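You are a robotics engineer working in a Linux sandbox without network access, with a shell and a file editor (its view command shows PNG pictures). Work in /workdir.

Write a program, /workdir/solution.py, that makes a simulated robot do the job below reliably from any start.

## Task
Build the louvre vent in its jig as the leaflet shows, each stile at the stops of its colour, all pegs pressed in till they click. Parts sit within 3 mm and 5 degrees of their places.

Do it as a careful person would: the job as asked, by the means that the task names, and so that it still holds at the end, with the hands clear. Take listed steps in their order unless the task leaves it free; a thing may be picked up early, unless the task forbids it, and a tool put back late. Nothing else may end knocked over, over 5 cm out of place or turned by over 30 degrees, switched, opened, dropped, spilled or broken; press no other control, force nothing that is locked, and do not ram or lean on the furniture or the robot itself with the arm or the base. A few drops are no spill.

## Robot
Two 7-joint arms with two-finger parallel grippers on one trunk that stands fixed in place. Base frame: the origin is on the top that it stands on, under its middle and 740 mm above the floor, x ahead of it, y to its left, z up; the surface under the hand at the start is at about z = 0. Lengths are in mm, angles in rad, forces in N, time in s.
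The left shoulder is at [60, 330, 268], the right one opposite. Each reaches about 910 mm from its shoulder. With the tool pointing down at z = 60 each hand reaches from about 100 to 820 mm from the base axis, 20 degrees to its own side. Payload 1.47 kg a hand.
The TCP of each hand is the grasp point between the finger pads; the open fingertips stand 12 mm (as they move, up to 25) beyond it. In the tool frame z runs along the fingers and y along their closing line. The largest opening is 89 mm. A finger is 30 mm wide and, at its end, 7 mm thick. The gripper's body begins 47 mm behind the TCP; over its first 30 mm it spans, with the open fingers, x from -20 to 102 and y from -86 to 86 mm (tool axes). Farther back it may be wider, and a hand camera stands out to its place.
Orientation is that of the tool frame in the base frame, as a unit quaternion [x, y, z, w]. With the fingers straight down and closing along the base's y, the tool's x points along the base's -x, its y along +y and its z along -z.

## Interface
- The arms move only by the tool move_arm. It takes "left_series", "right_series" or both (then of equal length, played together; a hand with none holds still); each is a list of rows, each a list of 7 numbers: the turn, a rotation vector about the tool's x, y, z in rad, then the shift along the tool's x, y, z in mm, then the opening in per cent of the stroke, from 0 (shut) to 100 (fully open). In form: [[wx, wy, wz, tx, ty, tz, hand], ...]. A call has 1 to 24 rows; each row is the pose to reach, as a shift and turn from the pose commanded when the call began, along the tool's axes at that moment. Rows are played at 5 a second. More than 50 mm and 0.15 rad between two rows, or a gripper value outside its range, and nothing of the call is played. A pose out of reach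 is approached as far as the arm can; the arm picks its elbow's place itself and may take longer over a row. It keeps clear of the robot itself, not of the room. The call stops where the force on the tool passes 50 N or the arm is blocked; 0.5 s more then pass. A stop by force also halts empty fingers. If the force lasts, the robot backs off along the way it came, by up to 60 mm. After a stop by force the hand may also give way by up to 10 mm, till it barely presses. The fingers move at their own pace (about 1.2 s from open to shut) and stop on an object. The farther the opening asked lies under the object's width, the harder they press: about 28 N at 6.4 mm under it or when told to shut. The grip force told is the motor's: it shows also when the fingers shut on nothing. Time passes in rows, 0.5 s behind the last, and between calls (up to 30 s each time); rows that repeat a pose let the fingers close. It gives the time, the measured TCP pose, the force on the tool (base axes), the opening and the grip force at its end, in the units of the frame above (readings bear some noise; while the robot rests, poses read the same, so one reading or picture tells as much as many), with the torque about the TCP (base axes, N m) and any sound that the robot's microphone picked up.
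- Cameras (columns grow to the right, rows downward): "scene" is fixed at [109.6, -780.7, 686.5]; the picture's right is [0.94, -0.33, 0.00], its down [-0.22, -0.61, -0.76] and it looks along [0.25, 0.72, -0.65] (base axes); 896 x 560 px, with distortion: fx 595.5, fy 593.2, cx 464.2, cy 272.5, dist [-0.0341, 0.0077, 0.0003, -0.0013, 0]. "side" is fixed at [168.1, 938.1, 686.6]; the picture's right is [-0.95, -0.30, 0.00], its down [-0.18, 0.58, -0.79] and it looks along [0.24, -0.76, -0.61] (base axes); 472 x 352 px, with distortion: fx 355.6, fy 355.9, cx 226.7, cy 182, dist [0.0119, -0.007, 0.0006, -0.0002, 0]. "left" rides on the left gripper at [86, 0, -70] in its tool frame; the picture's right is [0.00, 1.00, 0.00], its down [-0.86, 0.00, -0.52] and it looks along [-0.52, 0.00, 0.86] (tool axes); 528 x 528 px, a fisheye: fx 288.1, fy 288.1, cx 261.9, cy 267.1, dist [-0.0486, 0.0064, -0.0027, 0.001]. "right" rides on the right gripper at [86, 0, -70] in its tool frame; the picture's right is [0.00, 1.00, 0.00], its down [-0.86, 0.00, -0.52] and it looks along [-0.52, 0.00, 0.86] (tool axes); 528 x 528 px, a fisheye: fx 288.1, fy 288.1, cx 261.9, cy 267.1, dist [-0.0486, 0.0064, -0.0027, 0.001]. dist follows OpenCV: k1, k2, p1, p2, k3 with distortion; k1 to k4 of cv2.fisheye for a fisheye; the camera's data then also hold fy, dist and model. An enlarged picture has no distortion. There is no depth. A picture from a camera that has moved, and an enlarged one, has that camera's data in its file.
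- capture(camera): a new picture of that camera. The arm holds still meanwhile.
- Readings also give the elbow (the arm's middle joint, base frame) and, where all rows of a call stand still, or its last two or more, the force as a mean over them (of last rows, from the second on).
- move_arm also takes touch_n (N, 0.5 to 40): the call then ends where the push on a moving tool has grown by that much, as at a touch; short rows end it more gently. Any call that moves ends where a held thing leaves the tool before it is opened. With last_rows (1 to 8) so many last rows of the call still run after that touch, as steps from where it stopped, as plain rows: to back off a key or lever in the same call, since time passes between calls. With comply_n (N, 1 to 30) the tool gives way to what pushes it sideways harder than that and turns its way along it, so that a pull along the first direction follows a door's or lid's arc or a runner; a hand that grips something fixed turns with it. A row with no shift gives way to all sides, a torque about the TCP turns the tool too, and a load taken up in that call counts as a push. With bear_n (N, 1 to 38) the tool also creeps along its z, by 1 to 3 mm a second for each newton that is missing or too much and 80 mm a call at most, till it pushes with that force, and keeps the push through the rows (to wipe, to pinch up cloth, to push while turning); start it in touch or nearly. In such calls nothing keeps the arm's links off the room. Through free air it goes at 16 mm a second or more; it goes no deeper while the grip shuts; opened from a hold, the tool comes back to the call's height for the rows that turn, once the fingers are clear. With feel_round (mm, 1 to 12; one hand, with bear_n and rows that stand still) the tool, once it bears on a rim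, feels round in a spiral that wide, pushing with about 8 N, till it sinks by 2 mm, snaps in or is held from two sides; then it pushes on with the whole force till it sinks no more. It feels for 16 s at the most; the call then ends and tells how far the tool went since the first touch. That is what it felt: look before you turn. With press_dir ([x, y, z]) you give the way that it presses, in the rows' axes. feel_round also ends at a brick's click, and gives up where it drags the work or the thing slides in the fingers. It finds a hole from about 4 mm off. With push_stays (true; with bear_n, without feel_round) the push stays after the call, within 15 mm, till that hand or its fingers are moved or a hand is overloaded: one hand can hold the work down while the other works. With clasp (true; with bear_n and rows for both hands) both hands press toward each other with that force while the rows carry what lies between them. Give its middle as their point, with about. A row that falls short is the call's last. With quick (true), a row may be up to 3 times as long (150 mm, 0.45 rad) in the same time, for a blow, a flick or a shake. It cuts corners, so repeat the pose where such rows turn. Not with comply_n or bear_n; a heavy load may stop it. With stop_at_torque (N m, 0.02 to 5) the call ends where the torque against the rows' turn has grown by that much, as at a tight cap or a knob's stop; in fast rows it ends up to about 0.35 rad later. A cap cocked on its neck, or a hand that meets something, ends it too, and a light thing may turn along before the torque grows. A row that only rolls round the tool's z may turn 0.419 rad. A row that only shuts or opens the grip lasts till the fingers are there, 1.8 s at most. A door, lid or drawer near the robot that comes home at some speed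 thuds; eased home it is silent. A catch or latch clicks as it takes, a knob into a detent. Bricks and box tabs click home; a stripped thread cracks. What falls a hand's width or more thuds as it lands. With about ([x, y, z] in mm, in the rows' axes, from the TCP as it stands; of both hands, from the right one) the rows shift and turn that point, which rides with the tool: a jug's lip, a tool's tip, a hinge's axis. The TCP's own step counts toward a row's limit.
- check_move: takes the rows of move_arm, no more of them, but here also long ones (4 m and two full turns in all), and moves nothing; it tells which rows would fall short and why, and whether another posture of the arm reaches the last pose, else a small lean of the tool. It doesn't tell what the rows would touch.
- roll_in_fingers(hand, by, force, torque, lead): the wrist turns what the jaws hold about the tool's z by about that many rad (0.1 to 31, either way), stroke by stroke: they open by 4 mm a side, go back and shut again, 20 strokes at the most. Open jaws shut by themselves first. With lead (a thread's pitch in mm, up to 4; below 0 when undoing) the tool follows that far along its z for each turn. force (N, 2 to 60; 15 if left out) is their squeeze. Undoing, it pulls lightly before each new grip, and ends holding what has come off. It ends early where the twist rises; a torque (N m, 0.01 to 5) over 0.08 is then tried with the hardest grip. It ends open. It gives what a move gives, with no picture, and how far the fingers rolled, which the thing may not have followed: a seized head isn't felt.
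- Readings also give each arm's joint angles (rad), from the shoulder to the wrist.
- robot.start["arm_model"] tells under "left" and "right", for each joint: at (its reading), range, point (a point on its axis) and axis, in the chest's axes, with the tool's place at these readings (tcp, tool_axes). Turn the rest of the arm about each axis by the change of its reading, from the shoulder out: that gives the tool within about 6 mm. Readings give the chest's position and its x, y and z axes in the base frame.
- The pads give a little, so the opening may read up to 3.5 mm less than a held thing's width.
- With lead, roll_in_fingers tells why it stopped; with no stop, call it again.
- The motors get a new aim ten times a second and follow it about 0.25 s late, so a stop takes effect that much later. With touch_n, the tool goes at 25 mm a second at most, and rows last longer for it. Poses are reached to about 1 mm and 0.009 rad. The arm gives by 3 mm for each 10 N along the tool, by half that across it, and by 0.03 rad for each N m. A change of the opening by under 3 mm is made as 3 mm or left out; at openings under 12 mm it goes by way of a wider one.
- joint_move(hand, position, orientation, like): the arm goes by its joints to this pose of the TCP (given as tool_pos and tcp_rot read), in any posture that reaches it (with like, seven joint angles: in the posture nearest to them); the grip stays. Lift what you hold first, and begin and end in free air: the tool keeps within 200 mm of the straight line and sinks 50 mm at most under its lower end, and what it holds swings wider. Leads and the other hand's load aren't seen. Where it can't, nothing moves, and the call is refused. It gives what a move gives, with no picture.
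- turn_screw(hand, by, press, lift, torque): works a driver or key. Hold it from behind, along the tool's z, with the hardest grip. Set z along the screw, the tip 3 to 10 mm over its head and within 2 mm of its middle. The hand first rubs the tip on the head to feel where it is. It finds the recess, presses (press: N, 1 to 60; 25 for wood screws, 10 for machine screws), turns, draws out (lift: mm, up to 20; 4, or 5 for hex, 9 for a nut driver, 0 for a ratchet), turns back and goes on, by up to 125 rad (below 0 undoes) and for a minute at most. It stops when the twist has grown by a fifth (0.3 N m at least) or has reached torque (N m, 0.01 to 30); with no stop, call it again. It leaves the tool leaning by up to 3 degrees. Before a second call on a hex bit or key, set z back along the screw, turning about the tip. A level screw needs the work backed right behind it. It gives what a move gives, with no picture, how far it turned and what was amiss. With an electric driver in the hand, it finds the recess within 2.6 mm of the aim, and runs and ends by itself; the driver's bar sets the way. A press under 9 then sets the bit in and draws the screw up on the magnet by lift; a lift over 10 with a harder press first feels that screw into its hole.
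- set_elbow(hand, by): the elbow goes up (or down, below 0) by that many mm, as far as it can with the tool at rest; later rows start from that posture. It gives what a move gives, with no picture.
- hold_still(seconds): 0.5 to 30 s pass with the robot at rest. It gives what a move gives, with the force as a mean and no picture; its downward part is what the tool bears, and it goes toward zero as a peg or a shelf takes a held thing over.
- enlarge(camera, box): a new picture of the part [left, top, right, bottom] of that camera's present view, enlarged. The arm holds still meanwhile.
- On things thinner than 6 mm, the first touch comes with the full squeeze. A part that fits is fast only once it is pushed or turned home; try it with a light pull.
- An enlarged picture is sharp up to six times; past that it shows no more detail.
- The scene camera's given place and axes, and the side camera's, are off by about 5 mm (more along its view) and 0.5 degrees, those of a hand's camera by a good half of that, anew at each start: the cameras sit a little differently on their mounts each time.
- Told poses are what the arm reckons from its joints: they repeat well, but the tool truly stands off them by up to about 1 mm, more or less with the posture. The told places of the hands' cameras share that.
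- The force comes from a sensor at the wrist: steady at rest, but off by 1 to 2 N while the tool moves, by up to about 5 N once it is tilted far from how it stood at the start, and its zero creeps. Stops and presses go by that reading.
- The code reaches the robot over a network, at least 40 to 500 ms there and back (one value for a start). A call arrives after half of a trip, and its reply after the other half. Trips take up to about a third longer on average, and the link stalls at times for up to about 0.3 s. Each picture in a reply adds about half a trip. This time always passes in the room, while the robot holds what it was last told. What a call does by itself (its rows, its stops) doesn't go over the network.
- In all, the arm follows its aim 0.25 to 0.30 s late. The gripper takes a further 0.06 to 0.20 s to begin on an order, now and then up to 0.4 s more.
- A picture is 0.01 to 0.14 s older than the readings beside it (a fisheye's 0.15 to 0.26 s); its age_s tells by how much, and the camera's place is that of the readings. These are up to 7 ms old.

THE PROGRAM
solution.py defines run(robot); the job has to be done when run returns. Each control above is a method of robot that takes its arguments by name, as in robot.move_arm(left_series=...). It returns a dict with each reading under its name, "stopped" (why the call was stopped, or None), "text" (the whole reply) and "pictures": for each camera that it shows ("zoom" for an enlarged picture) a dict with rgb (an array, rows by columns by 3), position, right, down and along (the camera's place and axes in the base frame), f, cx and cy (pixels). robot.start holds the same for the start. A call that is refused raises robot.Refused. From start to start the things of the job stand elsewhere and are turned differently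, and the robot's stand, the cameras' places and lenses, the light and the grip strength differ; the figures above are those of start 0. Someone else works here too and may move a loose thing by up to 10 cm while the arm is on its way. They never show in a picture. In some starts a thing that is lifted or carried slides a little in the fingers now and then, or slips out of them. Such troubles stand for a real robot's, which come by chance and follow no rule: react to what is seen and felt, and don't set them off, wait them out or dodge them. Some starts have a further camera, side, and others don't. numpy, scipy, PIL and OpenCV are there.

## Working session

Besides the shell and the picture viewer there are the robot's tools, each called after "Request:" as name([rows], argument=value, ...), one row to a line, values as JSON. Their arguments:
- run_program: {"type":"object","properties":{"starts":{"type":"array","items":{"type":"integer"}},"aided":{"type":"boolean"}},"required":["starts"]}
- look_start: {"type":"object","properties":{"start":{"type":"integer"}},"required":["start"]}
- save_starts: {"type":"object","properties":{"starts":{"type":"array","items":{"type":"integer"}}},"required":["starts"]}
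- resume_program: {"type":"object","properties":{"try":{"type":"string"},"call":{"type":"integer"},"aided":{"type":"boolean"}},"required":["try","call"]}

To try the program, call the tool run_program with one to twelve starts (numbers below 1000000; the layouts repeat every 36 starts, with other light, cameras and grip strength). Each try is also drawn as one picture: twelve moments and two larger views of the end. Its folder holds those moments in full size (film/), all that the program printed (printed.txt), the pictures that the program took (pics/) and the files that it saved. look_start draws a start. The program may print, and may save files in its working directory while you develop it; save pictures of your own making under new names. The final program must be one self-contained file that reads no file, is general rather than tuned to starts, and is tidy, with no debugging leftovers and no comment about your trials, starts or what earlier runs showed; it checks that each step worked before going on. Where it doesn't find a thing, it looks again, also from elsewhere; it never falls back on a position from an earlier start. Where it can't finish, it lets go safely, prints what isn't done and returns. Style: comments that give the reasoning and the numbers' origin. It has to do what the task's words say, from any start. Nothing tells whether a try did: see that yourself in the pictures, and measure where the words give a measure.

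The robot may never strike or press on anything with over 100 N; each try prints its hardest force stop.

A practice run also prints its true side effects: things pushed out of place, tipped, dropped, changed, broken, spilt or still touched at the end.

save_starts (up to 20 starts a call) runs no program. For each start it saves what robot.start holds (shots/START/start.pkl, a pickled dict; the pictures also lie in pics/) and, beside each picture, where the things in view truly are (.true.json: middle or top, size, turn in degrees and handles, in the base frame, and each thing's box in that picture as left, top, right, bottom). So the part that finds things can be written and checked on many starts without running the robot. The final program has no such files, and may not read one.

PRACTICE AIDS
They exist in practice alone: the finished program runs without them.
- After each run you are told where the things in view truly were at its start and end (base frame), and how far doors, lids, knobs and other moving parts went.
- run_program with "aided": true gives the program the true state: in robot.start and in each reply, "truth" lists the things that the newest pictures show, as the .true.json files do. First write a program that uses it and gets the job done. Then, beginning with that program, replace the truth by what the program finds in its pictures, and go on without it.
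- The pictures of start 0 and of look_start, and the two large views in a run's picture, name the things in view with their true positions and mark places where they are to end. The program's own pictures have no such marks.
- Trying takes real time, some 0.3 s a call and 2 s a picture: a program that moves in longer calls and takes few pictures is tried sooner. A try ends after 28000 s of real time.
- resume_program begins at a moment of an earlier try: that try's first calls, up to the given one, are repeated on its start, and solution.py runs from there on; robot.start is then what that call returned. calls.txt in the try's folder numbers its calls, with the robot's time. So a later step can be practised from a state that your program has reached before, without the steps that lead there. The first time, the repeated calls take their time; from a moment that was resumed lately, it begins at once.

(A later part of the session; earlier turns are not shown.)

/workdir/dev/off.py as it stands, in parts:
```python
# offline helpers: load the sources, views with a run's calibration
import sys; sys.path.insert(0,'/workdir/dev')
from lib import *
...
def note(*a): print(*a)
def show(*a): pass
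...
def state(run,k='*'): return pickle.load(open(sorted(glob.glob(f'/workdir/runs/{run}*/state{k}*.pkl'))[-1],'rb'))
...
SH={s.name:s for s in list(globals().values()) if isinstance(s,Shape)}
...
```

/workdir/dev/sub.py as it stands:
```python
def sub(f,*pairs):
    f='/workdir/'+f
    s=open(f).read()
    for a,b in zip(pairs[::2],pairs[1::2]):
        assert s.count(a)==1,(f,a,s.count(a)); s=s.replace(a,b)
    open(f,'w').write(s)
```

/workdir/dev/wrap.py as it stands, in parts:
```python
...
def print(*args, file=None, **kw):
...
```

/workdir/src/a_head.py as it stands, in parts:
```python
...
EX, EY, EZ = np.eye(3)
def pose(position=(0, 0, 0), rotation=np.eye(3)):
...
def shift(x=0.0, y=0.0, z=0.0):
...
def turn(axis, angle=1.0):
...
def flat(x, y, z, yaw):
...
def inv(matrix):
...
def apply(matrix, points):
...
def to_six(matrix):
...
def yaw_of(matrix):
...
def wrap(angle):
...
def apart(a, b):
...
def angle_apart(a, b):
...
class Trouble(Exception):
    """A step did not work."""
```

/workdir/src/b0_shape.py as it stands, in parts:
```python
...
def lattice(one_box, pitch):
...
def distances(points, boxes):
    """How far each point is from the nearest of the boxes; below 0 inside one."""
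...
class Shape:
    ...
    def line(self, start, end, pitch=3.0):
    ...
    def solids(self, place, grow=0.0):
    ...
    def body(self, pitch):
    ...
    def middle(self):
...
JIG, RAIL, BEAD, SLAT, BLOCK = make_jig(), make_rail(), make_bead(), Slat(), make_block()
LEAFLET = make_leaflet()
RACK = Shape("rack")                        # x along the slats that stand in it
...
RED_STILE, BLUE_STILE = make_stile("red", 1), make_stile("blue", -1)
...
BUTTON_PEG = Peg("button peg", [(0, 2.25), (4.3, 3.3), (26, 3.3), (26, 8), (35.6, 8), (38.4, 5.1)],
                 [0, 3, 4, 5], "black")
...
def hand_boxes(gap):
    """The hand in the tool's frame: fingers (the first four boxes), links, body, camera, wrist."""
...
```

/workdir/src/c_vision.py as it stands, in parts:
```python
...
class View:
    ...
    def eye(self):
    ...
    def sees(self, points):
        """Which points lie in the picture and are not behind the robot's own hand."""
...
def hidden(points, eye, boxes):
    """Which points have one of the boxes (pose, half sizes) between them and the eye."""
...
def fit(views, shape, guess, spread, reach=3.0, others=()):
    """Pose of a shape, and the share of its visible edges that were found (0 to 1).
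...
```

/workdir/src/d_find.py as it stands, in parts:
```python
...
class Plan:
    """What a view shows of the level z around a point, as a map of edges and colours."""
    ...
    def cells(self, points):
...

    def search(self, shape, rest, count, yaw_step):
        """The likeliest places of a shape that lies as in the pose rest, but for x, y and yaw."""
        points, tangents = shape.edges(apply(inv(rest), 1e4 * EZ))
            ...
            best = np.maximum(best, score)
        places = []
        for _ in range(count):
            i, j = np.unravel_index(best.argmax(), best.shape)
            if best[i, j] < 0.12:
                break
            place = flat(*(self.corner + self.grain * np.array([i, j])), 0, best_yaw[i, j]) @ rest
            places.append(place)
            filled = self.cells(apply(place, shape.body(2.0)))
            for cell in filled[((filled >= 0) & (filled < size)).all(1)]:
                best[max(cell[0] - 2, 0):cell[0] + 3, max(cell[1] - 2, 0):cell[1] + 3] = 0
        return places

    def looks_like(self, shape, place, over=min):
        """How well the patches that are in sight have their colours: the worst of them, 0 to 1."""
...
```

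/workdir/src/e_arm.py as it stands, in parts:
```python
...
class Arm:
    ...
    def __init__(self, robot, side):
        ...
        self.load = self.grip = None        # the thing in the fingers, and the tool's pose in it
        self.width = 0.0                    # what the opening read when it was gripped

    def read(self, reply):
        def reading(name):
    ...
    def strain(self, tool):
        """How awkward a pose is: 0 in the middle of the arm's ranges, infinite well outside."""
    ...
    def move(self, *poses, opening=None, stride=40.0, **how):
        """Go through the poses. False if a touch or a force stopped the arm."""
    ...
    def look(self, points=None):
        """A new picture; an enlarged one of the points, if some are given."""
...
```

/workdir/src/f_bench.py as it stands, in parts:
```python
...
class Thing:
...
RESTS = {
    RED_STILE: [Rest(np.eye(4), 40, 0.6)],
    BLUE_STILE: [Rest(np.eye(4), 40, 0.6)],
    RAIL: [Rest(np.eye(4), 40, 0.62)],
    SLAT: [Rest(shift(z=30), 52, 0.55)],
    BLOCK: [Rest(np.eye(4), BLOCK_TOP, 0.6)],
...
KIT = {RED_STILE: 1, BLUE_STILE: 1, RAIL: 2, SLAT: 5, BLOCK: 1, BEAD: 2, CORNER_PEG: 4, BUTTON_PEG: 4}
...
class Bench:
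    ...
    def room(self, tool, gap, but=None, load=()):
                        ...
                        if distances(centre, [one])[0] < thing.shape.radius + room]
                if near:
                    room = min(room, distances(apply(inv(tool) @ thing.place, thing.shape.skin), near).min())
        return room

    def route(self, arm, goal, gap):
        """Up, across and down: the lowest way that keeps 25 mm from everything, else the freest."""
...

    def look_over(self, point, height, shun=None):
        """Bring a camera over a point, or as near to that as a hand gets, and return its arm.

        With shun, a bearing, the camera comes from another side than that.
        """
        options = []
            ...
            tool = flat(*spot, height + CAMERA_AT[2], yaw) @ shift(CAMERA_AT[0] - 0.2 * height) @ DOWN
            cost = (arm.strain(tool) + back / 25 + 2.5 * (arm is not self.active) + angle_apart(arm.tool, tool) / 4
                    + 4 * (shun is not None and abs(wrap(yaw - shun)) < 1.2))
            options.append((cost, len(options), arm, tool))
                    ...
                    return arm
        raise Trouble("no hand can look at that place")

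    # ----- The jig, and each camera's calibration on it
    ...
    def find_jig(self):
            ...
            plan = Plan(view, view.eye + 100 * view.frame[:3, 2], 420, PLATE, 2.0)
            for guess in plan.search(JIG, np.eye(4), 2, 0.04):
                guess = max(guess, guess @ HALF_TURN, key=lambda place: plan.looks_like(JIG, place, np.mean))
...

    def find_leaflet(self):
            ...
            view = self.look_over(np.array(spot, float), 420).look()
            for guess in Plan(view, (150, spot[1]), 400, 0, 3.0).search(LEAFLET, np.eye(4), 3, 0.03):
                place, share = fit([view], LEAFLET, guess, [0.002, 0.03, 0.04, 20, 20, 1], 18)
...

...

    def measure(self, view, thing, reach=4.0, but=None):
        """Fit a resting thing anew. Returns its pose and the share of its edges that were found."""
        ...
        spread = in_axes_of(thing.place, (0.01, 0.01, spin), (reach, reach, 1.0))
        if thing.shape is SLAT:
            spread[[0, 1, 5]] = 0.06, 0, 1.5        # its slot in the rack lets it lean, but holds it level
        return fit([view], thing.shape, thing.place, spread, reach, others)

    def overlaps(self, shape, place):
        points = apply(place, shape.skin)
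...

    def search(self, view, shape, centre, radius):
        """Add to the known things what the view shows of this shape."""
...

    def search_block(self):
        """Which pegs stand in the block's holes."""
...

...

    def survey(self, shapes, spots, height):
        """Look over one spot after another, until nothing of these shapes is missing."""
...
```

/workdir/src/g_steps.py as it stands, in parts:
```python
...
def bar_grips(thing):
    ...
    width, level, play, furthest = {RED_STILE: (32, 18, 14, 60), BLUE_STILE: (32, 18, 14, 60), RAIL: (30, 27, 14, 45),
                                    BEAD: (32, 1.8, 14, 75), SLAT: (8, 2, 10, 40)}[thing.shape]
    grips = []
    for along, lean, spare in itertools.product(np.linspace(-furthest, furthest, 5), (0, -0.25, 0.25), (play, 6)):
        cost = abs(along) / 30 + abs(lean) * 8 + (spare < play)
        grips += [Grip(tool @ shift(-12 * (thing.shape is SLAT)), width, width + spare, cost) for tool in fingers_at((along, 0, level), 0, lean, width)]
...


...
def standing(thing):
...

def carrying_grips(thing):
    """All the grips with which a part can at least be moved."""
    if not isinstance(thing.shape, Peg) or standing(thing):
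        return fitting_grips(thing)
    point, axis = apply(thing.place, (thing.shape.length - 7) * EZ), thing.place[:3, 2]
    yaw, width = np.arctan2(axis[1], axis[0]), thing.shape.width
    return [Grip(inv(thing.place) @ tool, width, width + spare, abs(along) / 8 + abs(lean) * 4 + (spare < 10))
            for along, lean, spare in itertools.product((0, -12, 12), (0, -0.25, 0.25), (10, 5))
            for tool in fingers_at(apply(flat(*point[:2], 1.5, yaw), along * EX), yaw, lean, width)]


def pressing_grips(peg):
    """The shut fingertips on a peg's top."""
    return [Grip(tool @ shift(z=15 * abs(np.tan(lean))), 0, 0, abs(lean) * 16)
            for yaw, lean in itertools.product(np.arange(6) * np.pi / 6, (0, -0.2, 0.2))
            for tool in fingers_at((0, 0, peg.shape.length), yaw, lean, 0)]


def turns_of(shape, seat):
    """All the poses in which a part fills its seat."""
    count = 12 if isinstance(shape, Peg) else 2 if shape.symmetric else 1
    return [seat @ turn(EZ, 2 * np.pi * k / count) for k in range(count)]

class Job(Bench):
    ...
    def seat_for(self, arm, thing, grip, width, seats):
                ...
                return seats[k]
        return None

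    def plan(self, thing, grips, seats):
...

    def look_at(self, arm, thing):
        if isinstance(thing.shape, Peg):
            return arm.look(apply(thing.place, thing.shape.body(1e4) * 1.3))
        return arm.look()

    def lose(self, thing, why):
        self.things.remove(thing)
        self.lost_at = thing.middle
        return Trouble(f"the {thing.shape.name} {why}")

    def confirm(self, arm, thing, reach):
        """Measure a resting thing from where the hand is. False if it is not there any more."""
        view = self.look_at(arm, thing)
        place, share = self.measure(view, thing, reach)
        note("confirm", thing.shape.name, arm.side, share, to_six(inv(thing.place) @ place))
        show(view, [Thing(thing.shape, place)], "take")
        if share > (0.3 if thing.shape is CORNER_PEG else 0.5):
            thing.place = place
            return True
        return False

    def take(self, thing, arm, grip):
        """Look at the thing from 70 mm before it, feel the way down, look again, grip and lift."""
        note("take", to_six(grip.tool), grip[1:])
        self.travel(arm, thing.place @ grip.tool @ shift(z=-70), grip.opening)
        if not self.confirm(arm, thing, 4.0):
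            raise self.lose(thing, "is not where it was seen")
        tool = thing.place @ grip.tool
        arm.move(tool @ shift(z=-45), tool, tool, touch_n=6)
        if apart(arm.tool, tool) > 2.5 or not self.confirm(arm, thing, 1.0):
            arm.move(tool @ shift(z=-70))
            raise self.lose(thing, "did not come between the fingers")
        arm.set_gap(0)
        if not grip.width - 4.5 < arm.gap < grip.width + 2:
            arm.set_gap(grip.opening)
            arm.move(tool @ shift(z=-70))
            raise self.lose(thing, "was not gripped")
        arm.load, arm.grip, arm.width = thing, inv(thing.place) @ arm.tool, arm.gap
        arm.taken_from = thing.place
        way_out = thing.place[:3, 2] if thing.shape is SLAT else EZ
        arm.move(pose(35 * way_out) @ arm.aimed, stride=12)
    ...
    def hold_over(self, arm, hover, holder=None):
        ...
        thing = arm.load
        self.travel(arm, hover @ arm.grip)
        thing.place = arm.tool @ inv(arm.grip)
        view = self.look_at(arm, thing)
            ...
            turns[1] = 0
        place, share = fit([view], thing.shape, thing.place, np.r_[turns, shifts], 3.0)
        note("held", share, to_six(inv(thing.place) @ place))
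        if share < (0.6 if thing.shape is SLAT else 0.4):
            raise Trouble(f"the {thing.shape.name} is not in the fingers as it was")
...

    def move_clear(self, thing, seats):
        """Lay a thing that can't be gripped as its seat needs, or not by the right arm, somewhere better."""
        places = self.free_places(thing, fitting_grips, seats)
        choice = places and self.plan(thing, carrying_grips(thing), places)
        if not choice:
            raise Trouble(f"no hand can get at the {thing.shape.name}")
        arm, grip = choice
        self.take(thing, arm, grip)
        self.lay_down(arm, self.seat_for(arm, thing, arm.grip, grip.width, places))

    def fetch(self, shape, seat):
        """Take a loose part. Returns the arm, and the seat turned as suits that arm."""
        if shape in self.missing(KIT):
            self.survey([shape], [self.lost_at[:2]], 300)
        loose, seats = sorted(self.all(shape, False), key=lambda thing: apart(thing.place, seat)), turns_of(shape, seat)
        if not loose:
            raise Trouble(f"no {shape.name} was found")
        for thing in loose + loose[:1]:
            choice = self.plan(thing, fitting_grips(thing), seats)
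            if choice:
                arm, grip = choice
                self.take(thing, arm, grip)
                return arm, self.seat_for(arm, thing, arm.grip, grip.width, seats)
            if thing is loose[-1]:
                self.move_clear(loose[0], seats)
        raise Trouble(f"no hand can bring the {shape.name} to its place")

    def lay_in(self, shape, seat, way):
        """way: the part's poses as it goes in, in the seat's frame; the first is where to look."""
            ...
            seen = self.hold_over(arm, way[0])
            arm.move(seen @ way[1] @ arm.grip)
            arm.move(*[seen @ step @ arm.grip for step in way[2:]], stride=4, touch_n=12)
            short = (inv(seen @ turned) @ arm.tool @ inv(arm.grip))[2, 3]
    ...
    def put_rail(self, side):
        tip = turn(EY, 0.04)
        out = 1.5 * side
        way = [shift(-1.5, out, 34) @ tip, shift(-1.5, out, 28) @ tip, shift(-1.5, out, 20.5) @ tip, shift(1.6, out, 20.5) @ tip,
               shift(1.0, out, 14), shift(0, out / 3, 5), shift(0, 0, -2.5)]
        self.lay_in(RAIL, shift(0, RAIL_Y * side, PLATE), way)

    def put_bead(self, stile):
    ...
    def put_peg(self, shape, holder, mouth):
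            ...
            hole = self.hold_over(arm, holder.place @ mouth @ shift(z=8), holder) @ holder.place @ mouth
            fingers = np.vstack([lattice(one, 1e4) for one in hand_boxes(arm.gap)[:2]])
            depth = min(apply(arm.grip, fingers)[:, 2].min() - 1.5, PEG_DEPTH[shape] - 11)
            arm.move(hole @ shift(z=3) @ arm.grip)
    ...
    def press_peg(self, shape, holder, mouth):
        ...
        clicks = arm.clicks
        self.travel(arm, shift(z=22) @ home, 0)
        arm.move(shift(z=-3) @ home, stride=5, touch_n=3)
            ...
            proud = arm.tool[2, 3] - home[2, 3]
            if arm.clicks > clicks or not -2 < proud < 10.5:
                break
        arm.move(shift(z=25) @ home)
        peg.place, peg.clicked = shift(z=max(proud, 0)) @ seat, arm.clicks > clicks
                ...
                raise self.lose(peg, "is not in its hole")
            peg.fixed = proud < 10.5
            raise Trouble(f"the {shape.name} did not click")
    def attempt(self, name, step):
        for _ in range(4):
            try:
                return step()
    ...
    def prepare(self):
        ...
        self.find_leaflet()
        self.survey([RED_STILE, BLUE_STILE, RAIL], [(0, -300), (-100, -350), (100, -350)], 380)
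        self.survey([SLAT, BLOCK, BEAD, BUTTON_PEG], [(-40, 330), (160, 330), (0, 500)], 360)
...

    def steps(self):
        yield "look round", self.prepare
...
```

View /tmp/a.png

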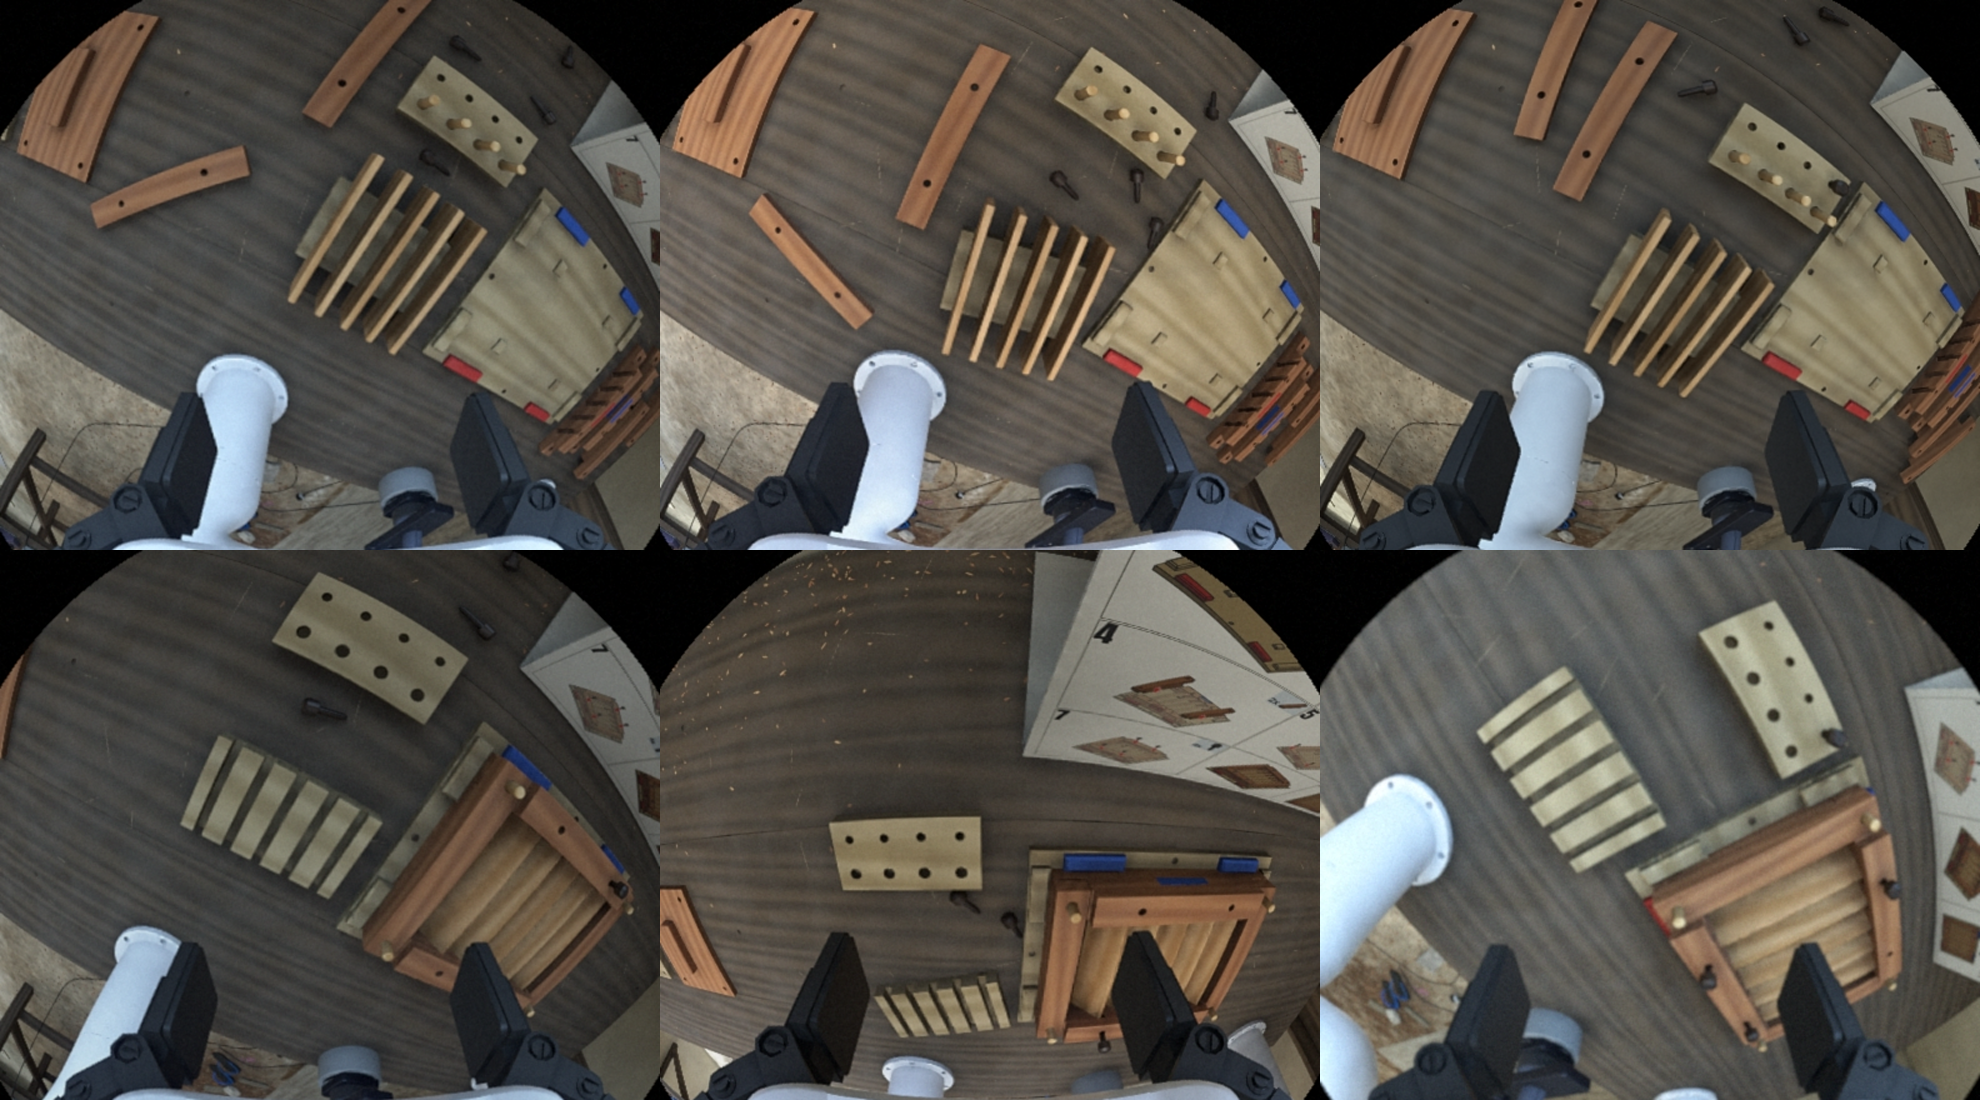

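```bash
cd /workdir && sed -n 60,175p runs/014_start2/notes.txt | grep -v "true-est\|sight" | cut -c1-150 | head -70
```

```text
[86] in <[ 0.1  0.1 -0.1] [0.9 0.5 2.9]> [-0.2 -0.9 -1.5]
[90] inspect blue stile 0.83 <[-0.3  0.3 -0. ] [-0.7  0.4 -0.2]> 1.28
[90] ===== 3 slat 1 152s
[92] take <[-180.    0.    0.] [-12.    0.   26.8]> (8, 14, np.float64(1.0))
[95] confirm slat right 0.82 <[ 0.9  0.  -0.2] [-0.9 -0.3  0.4]>
[97] confirm slat right 0.39 <[0.4 0.  0.5] [ 0.1 -0.3  0.4]>
[98] !! slat 1: the slat did not come between the fingers
[101] cand slat [-109.6   312.8    29.59] 0.94 0.91 1.00
[101] cand slat [-96.3  255.15  29.99] 0.71 1.00 1.00
[101] cand slat [-82.78 193.39  29.04] 0.85 0.95 1.00
[101] cand slat [-90.08 226.22  29.15] 0.95 0.70 1.00
[101] cand slat [-103.21  285.49   30.02] 0.84 0.63 1.00
[103] take <[-180.    0.    0.] [-12.    0.   26.8]> (8, 18, np.float64(0.0))
[105] confirm slat right 0.80 <[ 1.6  0.  -0.1] [-0.6  0.5  0.3]>
[107] confirm slat right 0.81 <[-0.8  0.  -0.1] [ 0.2 -0.1  0.2]>
[112] held 0.75 <[0.2 0.  0.1] [-0.  -1.3  0.6]>
[114] in <[-0.1  0.6 -0.1] [0.9 0.1 0.5]> [-2.2 -6.8  7.8]
[118] inspect slat 0.86 <[-0.3  0.   0.2] [ 0.3 -0.  -1.4]> 1.46
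[118] ===== 4 slat 2 204s
[120] take <[-180.    0.    0.] [-12.    0.   26.8]> (8, 14, np.float64(1.0))
[122] confirm slat right 0.63 <[ 0.2 -0.  -0.3] [-3.  1. -2.]>
[124] !! slat 2: the slat did not come between the fingers
[127] cand slat [-108.84  309.69   28.75] 0.90 0.90 1.00
[127] cand slat [-89.05 221.52  28.8 ] 0.87 0.87 1.00
[127] cand slat [-96.09 252.08  28.96] 0.97 0.82 1.00
[127] cand slat [-102.54  280.99   28.87] 0.99 0.66 1.00
[127] cand slat [13.92 64.84 29.67] 0.56 0.28 1.00
[127] cand slat [ 77.06 246.33  24.58] 0.57 0.13 1.00
[129] take <[-180.    0.    0.] [-12.    0.   26.8]> (8, 18, np.float64(0.0))
[131] confirm slat right 0.88 <[-0.4  0.  -0.1] [-0.6 -0.4  0.2]>
[133] confirm slat right 0.86 <[0.1 0.  0. ] [-0.   0.1  0.6]>
[138] held 0.82 <[ 0.2 -0.   0.3] [-0.6 -0.8  0.9]>
[140] in <[ 0.  -0.1  0.2] [ 0.3  0.3 -0.4]> [-2.6 -4.9  6.4]
[144] inspect slat 0.93 <[-0.1  0.  -0.1] [ 0.4 -0.2 -0.9]> 0.98
[144] ===== 5 slat 3 254s
[146] take <[-180.    0.    0.] [-12.    0.   26.8]> (8, 14, np.float64(1.0))
[148] confirm slat right 0.62 <[-0.3 -0.  -0.4] [-2.   0.5 -3.2]>
[150] !! slat 3: the slat did not come between the fingers
[153] cand slat [-109.24  309.65   28.88] 0.98 0.88 1.00
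[153] cand slat [-102.86  279.73   28.83] 0.98 0.72 1.00
[153] cand slat [-96.01 250.23  28.77] 0.85 0.65 1.00
[153] cand slat [-194.61  423.82   29.92] 0.46 0.22 0.99
[153] cand slat [109.83 248.62  31.23] 0.47 0.30 1.00
[153] cand slat [-162.03  451.68   30.29] 0.55 0.66 0.84
[155] take <[-180.    0.    0.] [-12.    0.   26.8]> (8, 18, np.float64(0.0))
[157] confirm slat right 0.88 <[ 0.6  0.  -0.1] [-0.3 -0.3  0.3]>
[159] confirm slat right 0.84 <[ 0.7  0.  -0.1] [-0.1  0.2  0.8]>
[164] held 0.76 <[0.2 0.  0.1] [-0.4 -1.  -0.4]>
[166] in <[0.3 0.  0.1] [ 0.6  0.7 -1. ]> [-2.1 -2.8  7. ]
[170] inspect slat 0.92 <[-0.1 -0.  -0.2] [ 0.4 -0.2 -0.9]> 1.11
[170] ===== 6 slat 4 309s
[172] take <[-180.    0.    0.] [-12.    0.   26.8]> (8, 14, np.float64(1.0))
[174] confirm slat right 0.50 <[-0.1 -0.  -0.6] [-2.9  0.  -1.9]>
[176] !! slat 4: the slat did not come between the fingers
[179] cand slat [-108.89  309.24   28.98] 0.98 0.80 1.00
[179] cand slat [-102.06  278.46   28.83] 0.89 0.68 1.00
[179] cand slat [-192.82  429.17   34.13] 0.50 0.25 1.00
[179] cand slat [-162.93  455.72   31.  ] 0.59 0.32 0.96
[179] cand slat [112.33 252.02  26.57] 0.60 0.24 1.00
[179] cand slat [ 0.48 98.68 29.97] 0.47 0.19 1.00
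[179] cand slat [22.25 64.95 29.85] 0.66 0.23 0.96
[181] take <[-180.    0.    0.] [-12.    0.   26.8]> (8, 18, np.float64(0.0))
[183] confirm slat right 0.91 <[-0.3  0.  -0. ] [-0.1 -0.8  0.4]>
[185] confirm slat right 0.83 <[-0.5  0.  -0.3] [-0.3  0.2  0.3]>
[190] held 0.89 <[ 0.4 -0.  -0.2] [ 0.2 -1.6  0.7]>
[192] in <[-0.1 -0.1 -0.1] [-0.   0.3  0. ]> [-3.2 -6.3  8.2]
[196] inspect slat 0.91 <[ 0.   0.  -0.2] [-0.3  0.  -0.7]> 0.87
[196] ===== 7 slat 5 359s
[198] take <[-180.    0.    0.] [-12.    0.   26.8]> (8, 18, np.float64(0.0))
[200] confirm slat right 0.35 <[1.6 0.  0.3] [-0.7  0.4  0.3]>
```

```bash
cd /workdir && cat > /tmp/e.py <<'E'
import sys; sys.path.insert(0,'/workdir/dev')
from sub import sub
# ---- search as a generator
sub('src/d_find.py',
'''    def search(self, shape, rest, count, yaw_step):
        """The likeliest places of a shape that lies as in the pose rest, but for x, y and yaw."""''',
'''    def search(self, shape, rest, yaw_step):
        """Places of a shape that lies as in the pose rest but for x, y and yaw, the likeliest first."""''',
'''        places = []
        for _ in range(count):
            i, j = np.unravel_index(best.argmax(), best.shape)
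            if best[i, j] < 0.12:
                break
            place = flat(*(self.corner + self.grain * np.array([i, j])), 0, best_yaw[i, j]) @ rest
            places.append(place)
            filled = self.cells(apply(place, shape.body(2.0)))
            for cell in filled[((filled >= 0) & (filled < size)).all(1)]:
                best[max(cell[0] - 2, 0):cell[0] + 3, max(cell[1] - 2, 0):cell[1] + 3] = 0
        return places
''','''        body = np.vstack([shape.body(2.0), (0, 0, 0)])
        while best.max() > 0.12:
            i, j = np.unravel_index(best.argmax(), best.shape)
            place = flat(*(self.corner + self.grain * np.array([i, j])), 0, best_yaw[i, j]) @ rest
            yield place
            for a, b in np.unique(np.vstack([self.cells(apply(place, body)), (i, j)]), axis=0):
                best[max(a - 2, 0):max(a + 3, 0), max(b - 2, 0):max(b + 3, 0)] = 0
''')
sub('src/d_find.py','body = np.vstack([shape.body(2.0), (0, 0, 0)])','body = shape.body(2.0)')
sub('src/f_bench.py',
'for guess in plan.search(JIG, np.eye(4), 2, 0.04):','for guess in itertools.islice(plan.search(JIG, np.eye(4), 0.04), 2):',
'''            for guess in Plan(view, (150, spot[1]), 400, 0, 3.0).search(LEAFLET, np.eye(4), 3, 0.03):''',
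'''            plan = Plan(view, (150, spot[1]), 400, 0, 3.0)
            for guess in itertools.islice(plan.search(LEAFLET, np.eye(4), 0.03), 3):''')
E
python3 /tmp/e.py
cat > dev/fake.py <<'E'
from off import *
def fakejob(run,k='*'):
    st=state(run,k)
    class R:
        start=dict(st['start'], text='', pictures={s: dict(p, rgb=np.zeros((528, 528, 3), np.uint8) + 60) for s, p in zip(('right', 'left'), st['first'])})
    job=Job(R())
    for arm,d in zip(job.arms,st['arms']):
        vars(arm).update(d); arm.reaches=lambda poses:True
        if arm.side==st['active']: job.active=arm
    job.use=lambda arm:None
    for name,d in st['things']:
        t=Thing(SH[name],None); vars(t).update(d); job.things.append(t)
    return job
E
python3 - <<'E'
import sys; sys.path.insert(0,'dev')
from fake import *
for r in ('014_start1','014_start2','014_start5'):
    j=fakejob(r)
    for t in j.things:
        if t.shape in (LEAFLET,BLOCK,RACK,BUTTON_PEG): print(r,t.shape.name,t.place[:3,3],np.degrees(yaw_of(t.place)).round(),t.fixed)
E
```

```text
014_start1 leaflet [183.   -62.51   4.48] -2.0 True
014_start1 peg block [123.59 264.31   0.02] 90.0 False
014_start1 button peg [ 92.05 -53.75  54.02] 0.0 True
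014_start1 button peg [201.81 222.47   2.97] -107.0 False
014_start1 button peg [ 61.17 249.21   2.4 ] 89.0 False
014_start1 button peg [ 36.62 242.29   2.9 ] -174.0 False
014_start1 rack [-45.84 264.03   0.  ] -0.0 True
014_start2 leaflet [197.44 -49.05   4.02] -3.0 True
014_start2 peg block [124.62 264.44  -0.67] 90.0 False
014_start2 button peg [-90.63 -54.82  55.  ] 180.0 True
014_start2 button peg [-89.85  53.18  53.55] 180.0 True
014_start2 button peg [ 50.5  199.61   2.35] 45.0 False
014_start2 button peg [227.22 196.1    2.97] -159.0 False
014_start2 rack [-96.17 255.19   0.  ] 13.0 True
014_start5 leaflet [208.28 -16.59   3.95] 0.0 True
014_start5 peg block [ 71.96 237.23  -0.3 ] 92.0 False
014_start5 button peg [-70.63 229.22   2.82] -2.0 False
014_start5 button peg [91.44 53.7  55.04] -90.0 True
014_start5 button peg [-90.33 -54.52  53.64] 180.0 True
014_start5 button peg [-89.92  53.48  54.44] -90.0 True
014_start5 rack [-111.42  252.93    0.  ] -0.0 True
```

```bash
cd /workdir && cat > /tmp/e.py <<'E'
import sys; sys.path.insert(0,'/workdir/dev')
from sub import sub
s=open('/workdir/src/g_steps.py').read()
a=s.index('def carrying_grips'); b=s.index('def pressing_grips')
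sub('src/g_steps.py',s[a:b],'''def carrying_grips(thing):
    """All the grips with which a part can at least be moved.

    A lying peg may touch a wall. Then the very edges of the pads have to do: across its thick
    end, across its shaft alone, or on its two ends.
    """
    if not isinstance(thing.shape, Peg) or standing(thing):
        return fitting_grips(thing)
    peg, axis = thing.shape, thing.place[:3, 2]
    holds = [(peg.length - 7 + along, 0, 0, peg.width, abs(along) / 8) for along in (0, -12, 12)]
    holds += [(along, 0, 0, 2 * peg.profile[1, 1], 2) for along in (8, 0)]
    holds += [(peg.length / 2, aside, np.pi / 2, peg.length, 2.5 + abs(aside) / 8) for aside in (0, -9, 9)]
    grips = []
    for (along, aside, across, width, cost), lean, spare in itertools.product(holds, (0, -0.3, 0.3), (10, 5)):
        yaw = np.arctan2(axis[1], axis[0]) + across
        point = apply(flat(*apply(thing.place, along * EZ)[:2], 1.2, yaw), aside * EX)
        grips += [Grip(inv(thing.place) @ tool, width, width + spare, cost + abs(lean) * 4 + (spare < 10))
                  for tool in fingers_at(point, yaw, lean, width)]
    return grips


''')
E
python3 /tmp/e.py
cat > dev/y1.py <<'E'
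from fake import *
import time
j=fakejob('014_start2')
bead=j.all(BEAD)[1]; seat=bead.place@shift(54,0,2); seats=turns_of(BUTTON_PEG,seat)
for t in j.all(BUTTON_PEG,False):
    print(t.middle, t.place[:3,2])
    for g in fitting_grips(t):
        print([ (round(a.strain(t.place@g.tool),1), round(j.room(t.place@g.tool,g.opening,t),1), min(j.awkward(a,s@g.tool,22,t) for s in seats)) for a in j.arms])
    t0=time.time(); pl=j.free_places(t,fitting_grips,seats); print(len(pl),time.time()-t0)
    c=j.plan(t,carrying_grips(t),pl); print(c and (c[0].side,c[1][1:]),time.time()-t0)
E
python3 dev/y1.py
```

```text
[ 64.81 211.89   5.98] [0.75 0.64 0.19]
[(inf, np.float64(-4.0), np.float64(1.4643316069660717)), (np.float64(1.6), np.float64(-4.0), np.float64(1.192974933540778))]
[(inf, np.float64(-4.1), np.float64(1.4643316069660717)), (np.float64(1.6), np.float64(-4.1), np.float64(1.192974933540778))]
[(inf, np.float64(-4.2), np.float64(3.2205057803677097)), (np.float64(1.6), np.float64(-4.2), np.float64(3.346321033149309))]
[(inf, np.float64(-4.4), np.float64(3.2205057803677097)), (np.float64(1.6), np.float64(-4.4), np.float64(3.346321033149309))]
[(inf, np.float64(-4.0), np.float64(4.192377161085635)), (np.float64(1.5), np.float64(-4.0), np.float64(4.057058547279956))]
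[(inf, np.float64(-4.0), np.float64(4.192377161085635)), (np.float64(1.5), np.float64(-4.0), np.float64(4.057058547279956))]
12 0.2052774429321289
('left', (np.float64(6.6), np.float64(16.6), 3.2)) 0.8505058288574219
[209.46 189.79   6.65] [-0.92 -0.33  0.19]
[(np.float64(1.4), np.float64(-8.8), np.float64(1.0997526652956207)), (np.float64(0.1), np.float64(-8.8), np.float64(1.0319744079225064))]
[(np.float64(1.4), np.float64(-8.8), np.float64(1.0997526652956207)), (np.float64(0.1), np.float64(-8.8), np.float64(1.0319744079225064))]
[(np.float64(1.8), np.float64(-2.2), np.float64(2.303037598780561)), (np.float64(0.1), np.float64(-2.2), np.float64(2.5085001105433564))]
[(np.float64(1.8), np.float64(-2.2), np.float64(2.303037598780561)), (np.float64(0.1), np.float64(-2.2), np.float64(2.5085001105433564))]
[(np.float64(2.1), np.float64(4.1), np.float64(3.2581450316137364)), (np.float64(0.1), np.float64(4.1), np.float64(3.3156726954893245))]
[(np.float64(2.1), np.float64(4.1), np.float64(3.2581450316137364)), (np.float64(0.1), np.float64(4.1), np.float64(3.3156726954893245))]
12 0.16479778289794922
('left', (np.float64(16.0), np.float64(26.0), 1.2)) 0.5160284042358398
```

```bash
cd /workdir && cat > /tmp/e.py <<'E'
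import sys; sys.path.insert(0,'/workdir/dev')
from sub import sub
def cut(f,a,b):
    s=open('/workdir/'+f).read(); return s[s.index(a):s.index(b) if b else None]
open('/workdir/src/c_vision.py','a').write('''

def best_fit(view, shape, guesses, spread, reach, others=(), enough=0.8):
    """The best fit from several guesses. The earlier ones are likelier, so a later one has to be
    clearly better, and is not even tried once a fit is good enough."""
    best = None
    for guess in guesses:
        result = fit([view], shape, guess, spread, reach, others)
        if best is None or result[1] > best[1] + 0.03:
            best = result
        if best[1] > enough:
            break
    return best
''')
F='src/f_bench.py'
sub(F,cut(F,'    def measure(','    def overlaps('),'''    def measure(self, view, thing, reach=4.0, but=None, asides=(0,)):
        """Fit a resting thing anew. Returns its pose and the share of its edges that were found."""
        spin = min(0.1, reach / thing.shape.radius)
        spread = in_axes_of(thing.place, (0.01, 0.01, spin), (reach, reach, 1.0))
        if thing.shape is SLAT:
            spread[[0, 1, 5]] = 0.06, 0, 1.5        # its slot in the rack lets it lean, but holds it level
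        guesses = [thing.place @ shift(y=aside) for aside in asides]
        return best_fit(view, thing.shape, guesses, spread, reach, self.solids(thing, but))

''',
cut(F,'    def search(self, view','    def search_block('),'''    def look_at(self, arm, thing):
        if isinstance(thing.shape, Peg):
            return arm.look(apply(thing.place, thing.shape.body(1e4) * 1.3))
        return arm.look()

    def search(self, arm, view, shape, centre, radius):
        """Add to the known things what the view shows of this shape."""
        small = isinstance(shape, Peg)
        for rest in RESTS[shape]:
            plan, known = Plan(view, centre, radius, rest.top, 1.25 if small else 2.0), self.solids()
            guesses = (Thing(shape, guess) for guess in plan.search(shape, rest.pose, 0.13 if small else 0.04))
            guesses = (thing for thing in itertools.islice(guesses, 60)
                       if not hidden(np.array([[*thing.middle[:2], rest.top]]), view.eye, known)[0])
            finds = []
            for thing in itertools.islice(guesses, KIT[shape] + 4):
                thing.place, share = self.measure(view, thing, 2.0 if small else 5.0)
                looks = plan.looks_like(shape, thing.place)
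                in_sight = view.sees(apply(thing.place, shape.skin)).mean()
                note("cand", shape.name, thing.middle, share, looks, in_sight) if share > 0.4 and looks > 0.1 else 0
                if share > (0.42 if small else rest.share) and looks > 0.25 and in_sight > 0.85:
                    finds.append((share + looks / 4, len(finds), thing))
            for _, _, thing in sorted(finds, reverse=True):
                if len(self.all(shape)) == KIT[shape] or self.overlaps(shape, thing.place):
                    continue
                if small:
                    # A peg is only some 30 pixels long, and shadows pass for one. Enlarged, they don't.
                    close = self.look_at(arm, thing)
                    thing.place, share = self.measure(close, thing, 3.0)
                    note("close", thing.middle, share)
                    show(close, [thing], "close")
                    if share < rest.share:
                        continue
                self.things.append(thing)

''',
cut(F,'    def survey(',None),'''    def survey(self, shapes, near, height, looks):
        """Look over a point, then over the bench round it, until nothing of these shapes is missing."""
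        grid = np.array(list(itertools.product((-120, 60, 240), (-440, -250, 0, 250, 440))), float)
        near = np.array(near[:2], float)
        spots = sorted((spot for spot in grid if np.linalg.norm(spot - near) > 60),
                       key=lambda spot: np.linalg.norm(spot - near))
        for spot in [near, *spots][:looks]:
            if not self.missing(shapes):
                break
            arm = self.look_over(spot, height)
            view = arm and arm.look()
            for shape in self.missing(shapes) if arm else ():
                self.search(arm, view, shape, spot, 1.1 * height)
''',
'''        raise Trouble("no hand can look at that place")
''','''        return None
''',
'''    def look_over(self, point, height, shun=None):
        """Bring a camera over a point, or as near to that as a hand gets, and return its arm.

        With shun, a bearing, the camera comes from another side than that.
        """''','''    def look_over(self, point, height):
        """Bring a camera over a point, or as near to that as a hand gets. Returns its arm, or None."""''',
'''            cost = (arm.strain(tool) + back / 25 + 2.5 * (arm is not self.active) + angle_apart(arm.tool, tool) / 4
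                    + 4 * (shun is not None and abs(wrap(yaw - shun)) < 1.2))''',
'''            cost = arm.strain(tool) + back / 25 + 2.5 * (arm is not self.active) + angle_apart(arm.tool, tool) / 4''',
'''                if near:
                    room = min(room, distances(apply(inv(tool) @ thing.place, thing.shape.skin), near).min())
''','''                if near:
                    room = min(room, distances(apply(inv(tool) @ thing.place, thing.shape.skin), near).min())
                if near and room < 12:      # a finger's corner may point between the skin's points
                    room = min(room, distances(apply(tool, finger_corners(gap)), thing.solids()).min())
''')
open('/workdir/src/b0_shape.py','a').write('''

def finger_corners(gap):
    return np.vstack([lattice(one, 1e4) for one in hand_boxes(gap)[:2]])
''')
sub('src/e_arm.py','''        self.width = 0.0                    # what the opening read when it was gripped
''','''        self.width = 0.0                    # what the opening read when it was gripped
        self.taken_from = None
''')
G='src/g_steps.py'
sub(G,cut(G,'    def look_at(','    def lose('),'',
'''    def confirm(self, arm, thing, reach):''','''    def confirm(self, arm, thing, reach, asides=(0,)):''',
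'''self.measure(view, thing, reach)''','''self.measure(view, thing, reach, asides=asides)''',
'''        if not self.confirm(arm, thing, 4.0):''','''        if not self.confirm(arm, thing, 4.0, (0, 3.5, -3.5, 7, -7)):''',
'''        arm.load, arm.grip, arm.width = thing, inv(thing.place) @ arm.tool, arm.gap
        arm.taken_from = thing.place
''','''        arm.load, arm.width, arm.taken_from = thing, arm.gap, thing.place
        arm.grip = squared(inv(thing.place) @ arm.tool, grip.tool)
''',
'''def turns_of(''','''def squared(measured, planned):
    """The grip once the pads have shut: they centre a thing and turn it parallel to themselves."""
    closing = planned[:3, 1]
    position = measured[:3, 3] + closing * (closing @ (planned[:3, 3] - measured[:3, 3]))
    return pose(position) @ turn(np.cross(measured[:3, 1], closing)) @ pose(rotation=measured[:3, :3])


def turns_of(''',
'''SLAT: (8, 2, 10, 40)}''','''SLAT: (8, 2, 8.5, 40)}''',
'''(0, -0.25, 0.25), (play, 6)):
        cost = abs(along) / 30 + abs(lean) * 8 + (spare < play)''','''(0, -0.25, 0.25), (play, 5)):
        cost = abs(along) / 30 + abs(lean) * 8 + 3 * (spare < play)''',
'''        place, share = fit([view], thing.shape, thing.place, np.r_[turns, shifts], 3.0)
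        note("held", share, to_six(inv(thing.place) @ place))
        if share < (0.6 if thing.shape is SLAT else 0.4):''',
'''        # Between the pads a thing can slide, and swivel about their closing line.
        slides = [shift(x, 0, z) for x, z in ((0, 0), (5, 0), (-5, 0), (0, 4), (0, -4), (0, 8), (10, 0), (-10, 0))]
        swivels = [turn(EY, angle) for angle in (0.1, -0.1, 0.2, -0.2) if thing.shape is not SLAT]
        guesses = [arm.tool @ slip @ inv(arm.grip) for slip in slides + swivels]
        place, share = best_fit(view, thing.shape, guesses, np.r_[turns, shifts], 3.0, enough=0.7)
        note("held", share, to_six(inv(thing.place) @ place))
        if share < (0.4 if isinstance(thing.shape, Peg) else 0.5):''',
'''        self.travel(arm, hover @ arm.grip)
        thing.place''','''        if thing.shape is SLAT:
            # Its end is as pale as the lit wood under it, so it is held out over the dark bench.
            hover = hover @ shift(50 * np.sign(arm.grip[0, 0]))
        self.travel(arm, hover @ arm.grip)
        thing.place''',
'''            arm.move(seen @ way[1] @ arm.grip)
''','''            arm.move(*[seen @ step @ arm.grip for step in way[:2]])
''',
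cut(G,'        tip = turn(EY, 0.04)','        self.lay_in(RAIL'),
'''        out = 1.5 * side
        way = [shift(x, y * out, z) @ turn(EY, tip) for x, y, z, tip in (
            (-4, 1, 40, 0.08), (-4, 1, 32, 0.08), (-4, 1, 21, 0.08), (2, 1, 21, 0.08), (2, 1, 16, 0.02),
            (1, 0.5, 10, 0), (0, 0, 4, 0), (0, 0, -2.5, 0))]
''',
cut(G,'    def move_clear(','    def lay_in('),'''    def move_clear(self, thing, seats):
        """Lay a thing somewhere better, if no hand can grip it as its seat needs. False if that fails too."""
        places = self.free_places(thing, fitting_grips, seats)
        choice = places and self.plan(thing, carrying_grips(thing), places)
        if choice:
            arm, grip = choice
            self.take(thing, arm, grip)
            self.lay_down(arm, self.seat_for(arm, thing, arm.grip, grip.width, places))
        return bool(choice)

    def fetch(self, shape, seat):
        """Take a loose part. Returns the arm, and the seat turned as suits that arm."""
        self.survey([shape], self.lost_at, 300, 1 if self.all(shape, False) else 16)
        loose, seats = sorted(self.all(shape, False), key=lambda thing: apart(thing.place, seat)), turns_of(shape, seat)
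        if not loose:
            raise Trouble(f"no {shape.name} was found")
        for moved in (False, True):
            for thing in loose:
                choice = self.plan(thing, fitting_grips(thing), seats)
                if choice:
                    arm, grip = choice
                    self.take(thing, arm, grip)
                    return arm, self.seat_for(arm, thing, arm.grip, grip.width, seats)
            if moved or not any(self.move_clear(thing, seats) for thing in loose):
                break
        raise Trouble(f"no hand can bring the {shape.name} to its place")

''',
'''            fingers = np.vstack([lattice(one, 1e4) for one in hand_boxes(arm.gap)[:2]])
            depth = min(apply(arm.grip, fingers)[:, 2].min()''','''            depth = min(apply(arm.grip, finger_corners(arm.gap))[:, 2].min()''',
'''        for _ in range(4):
            try:''','''        for _ in range(6):
            try:''',
cut(G,'        self.survey([RED_STILE, BLUE','    def steps('),
'''        self.survey([RED_STILE, BLUE_STILE, RAIL], (0, -300), 380, 6)
        self.survey([SLAT, BLOCK, BEAD], (-40, 330), 360, 6)
        slats = self.all(SLAT)
        self.things.append(Thing(RACK, flat(*np.mean([slat.middle[:2] for slat in slats], 0), 0, yaw_of(slats[0].place)), True))
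        self.search_block()
        self.lost_at = self.all(BLOCK)[0].middle
        self.survey([BUTTON_PEG], self.lost_at, 300, 5)

''',
'''            if arm.clicks > clicks or not -2 < proud < 10.5:''','''            if arm.clicks > clicks or not -2 < proud < 16:''',
'''            peg.fixed = proud < 10.5''','''            peg.fixed = proud < 16''',
'''self.travel(arm, shift(z=22) @ home, 0)''','''self.travel(arm, shift(z=26) @ home, 0)''',
'''arm.move(shift(z=25) @ home)''','''arm.move(shift(z=28) @ home)''',
)
E
python3 /tmp/e.py && python3 build.py last=1 && python3 dev/y1.py | tail -2
```

```text
12 0.18872594833374023
('left', (np.float64(16.0), np.float64(26.0), 1.2)) 0.5664701461791992
```

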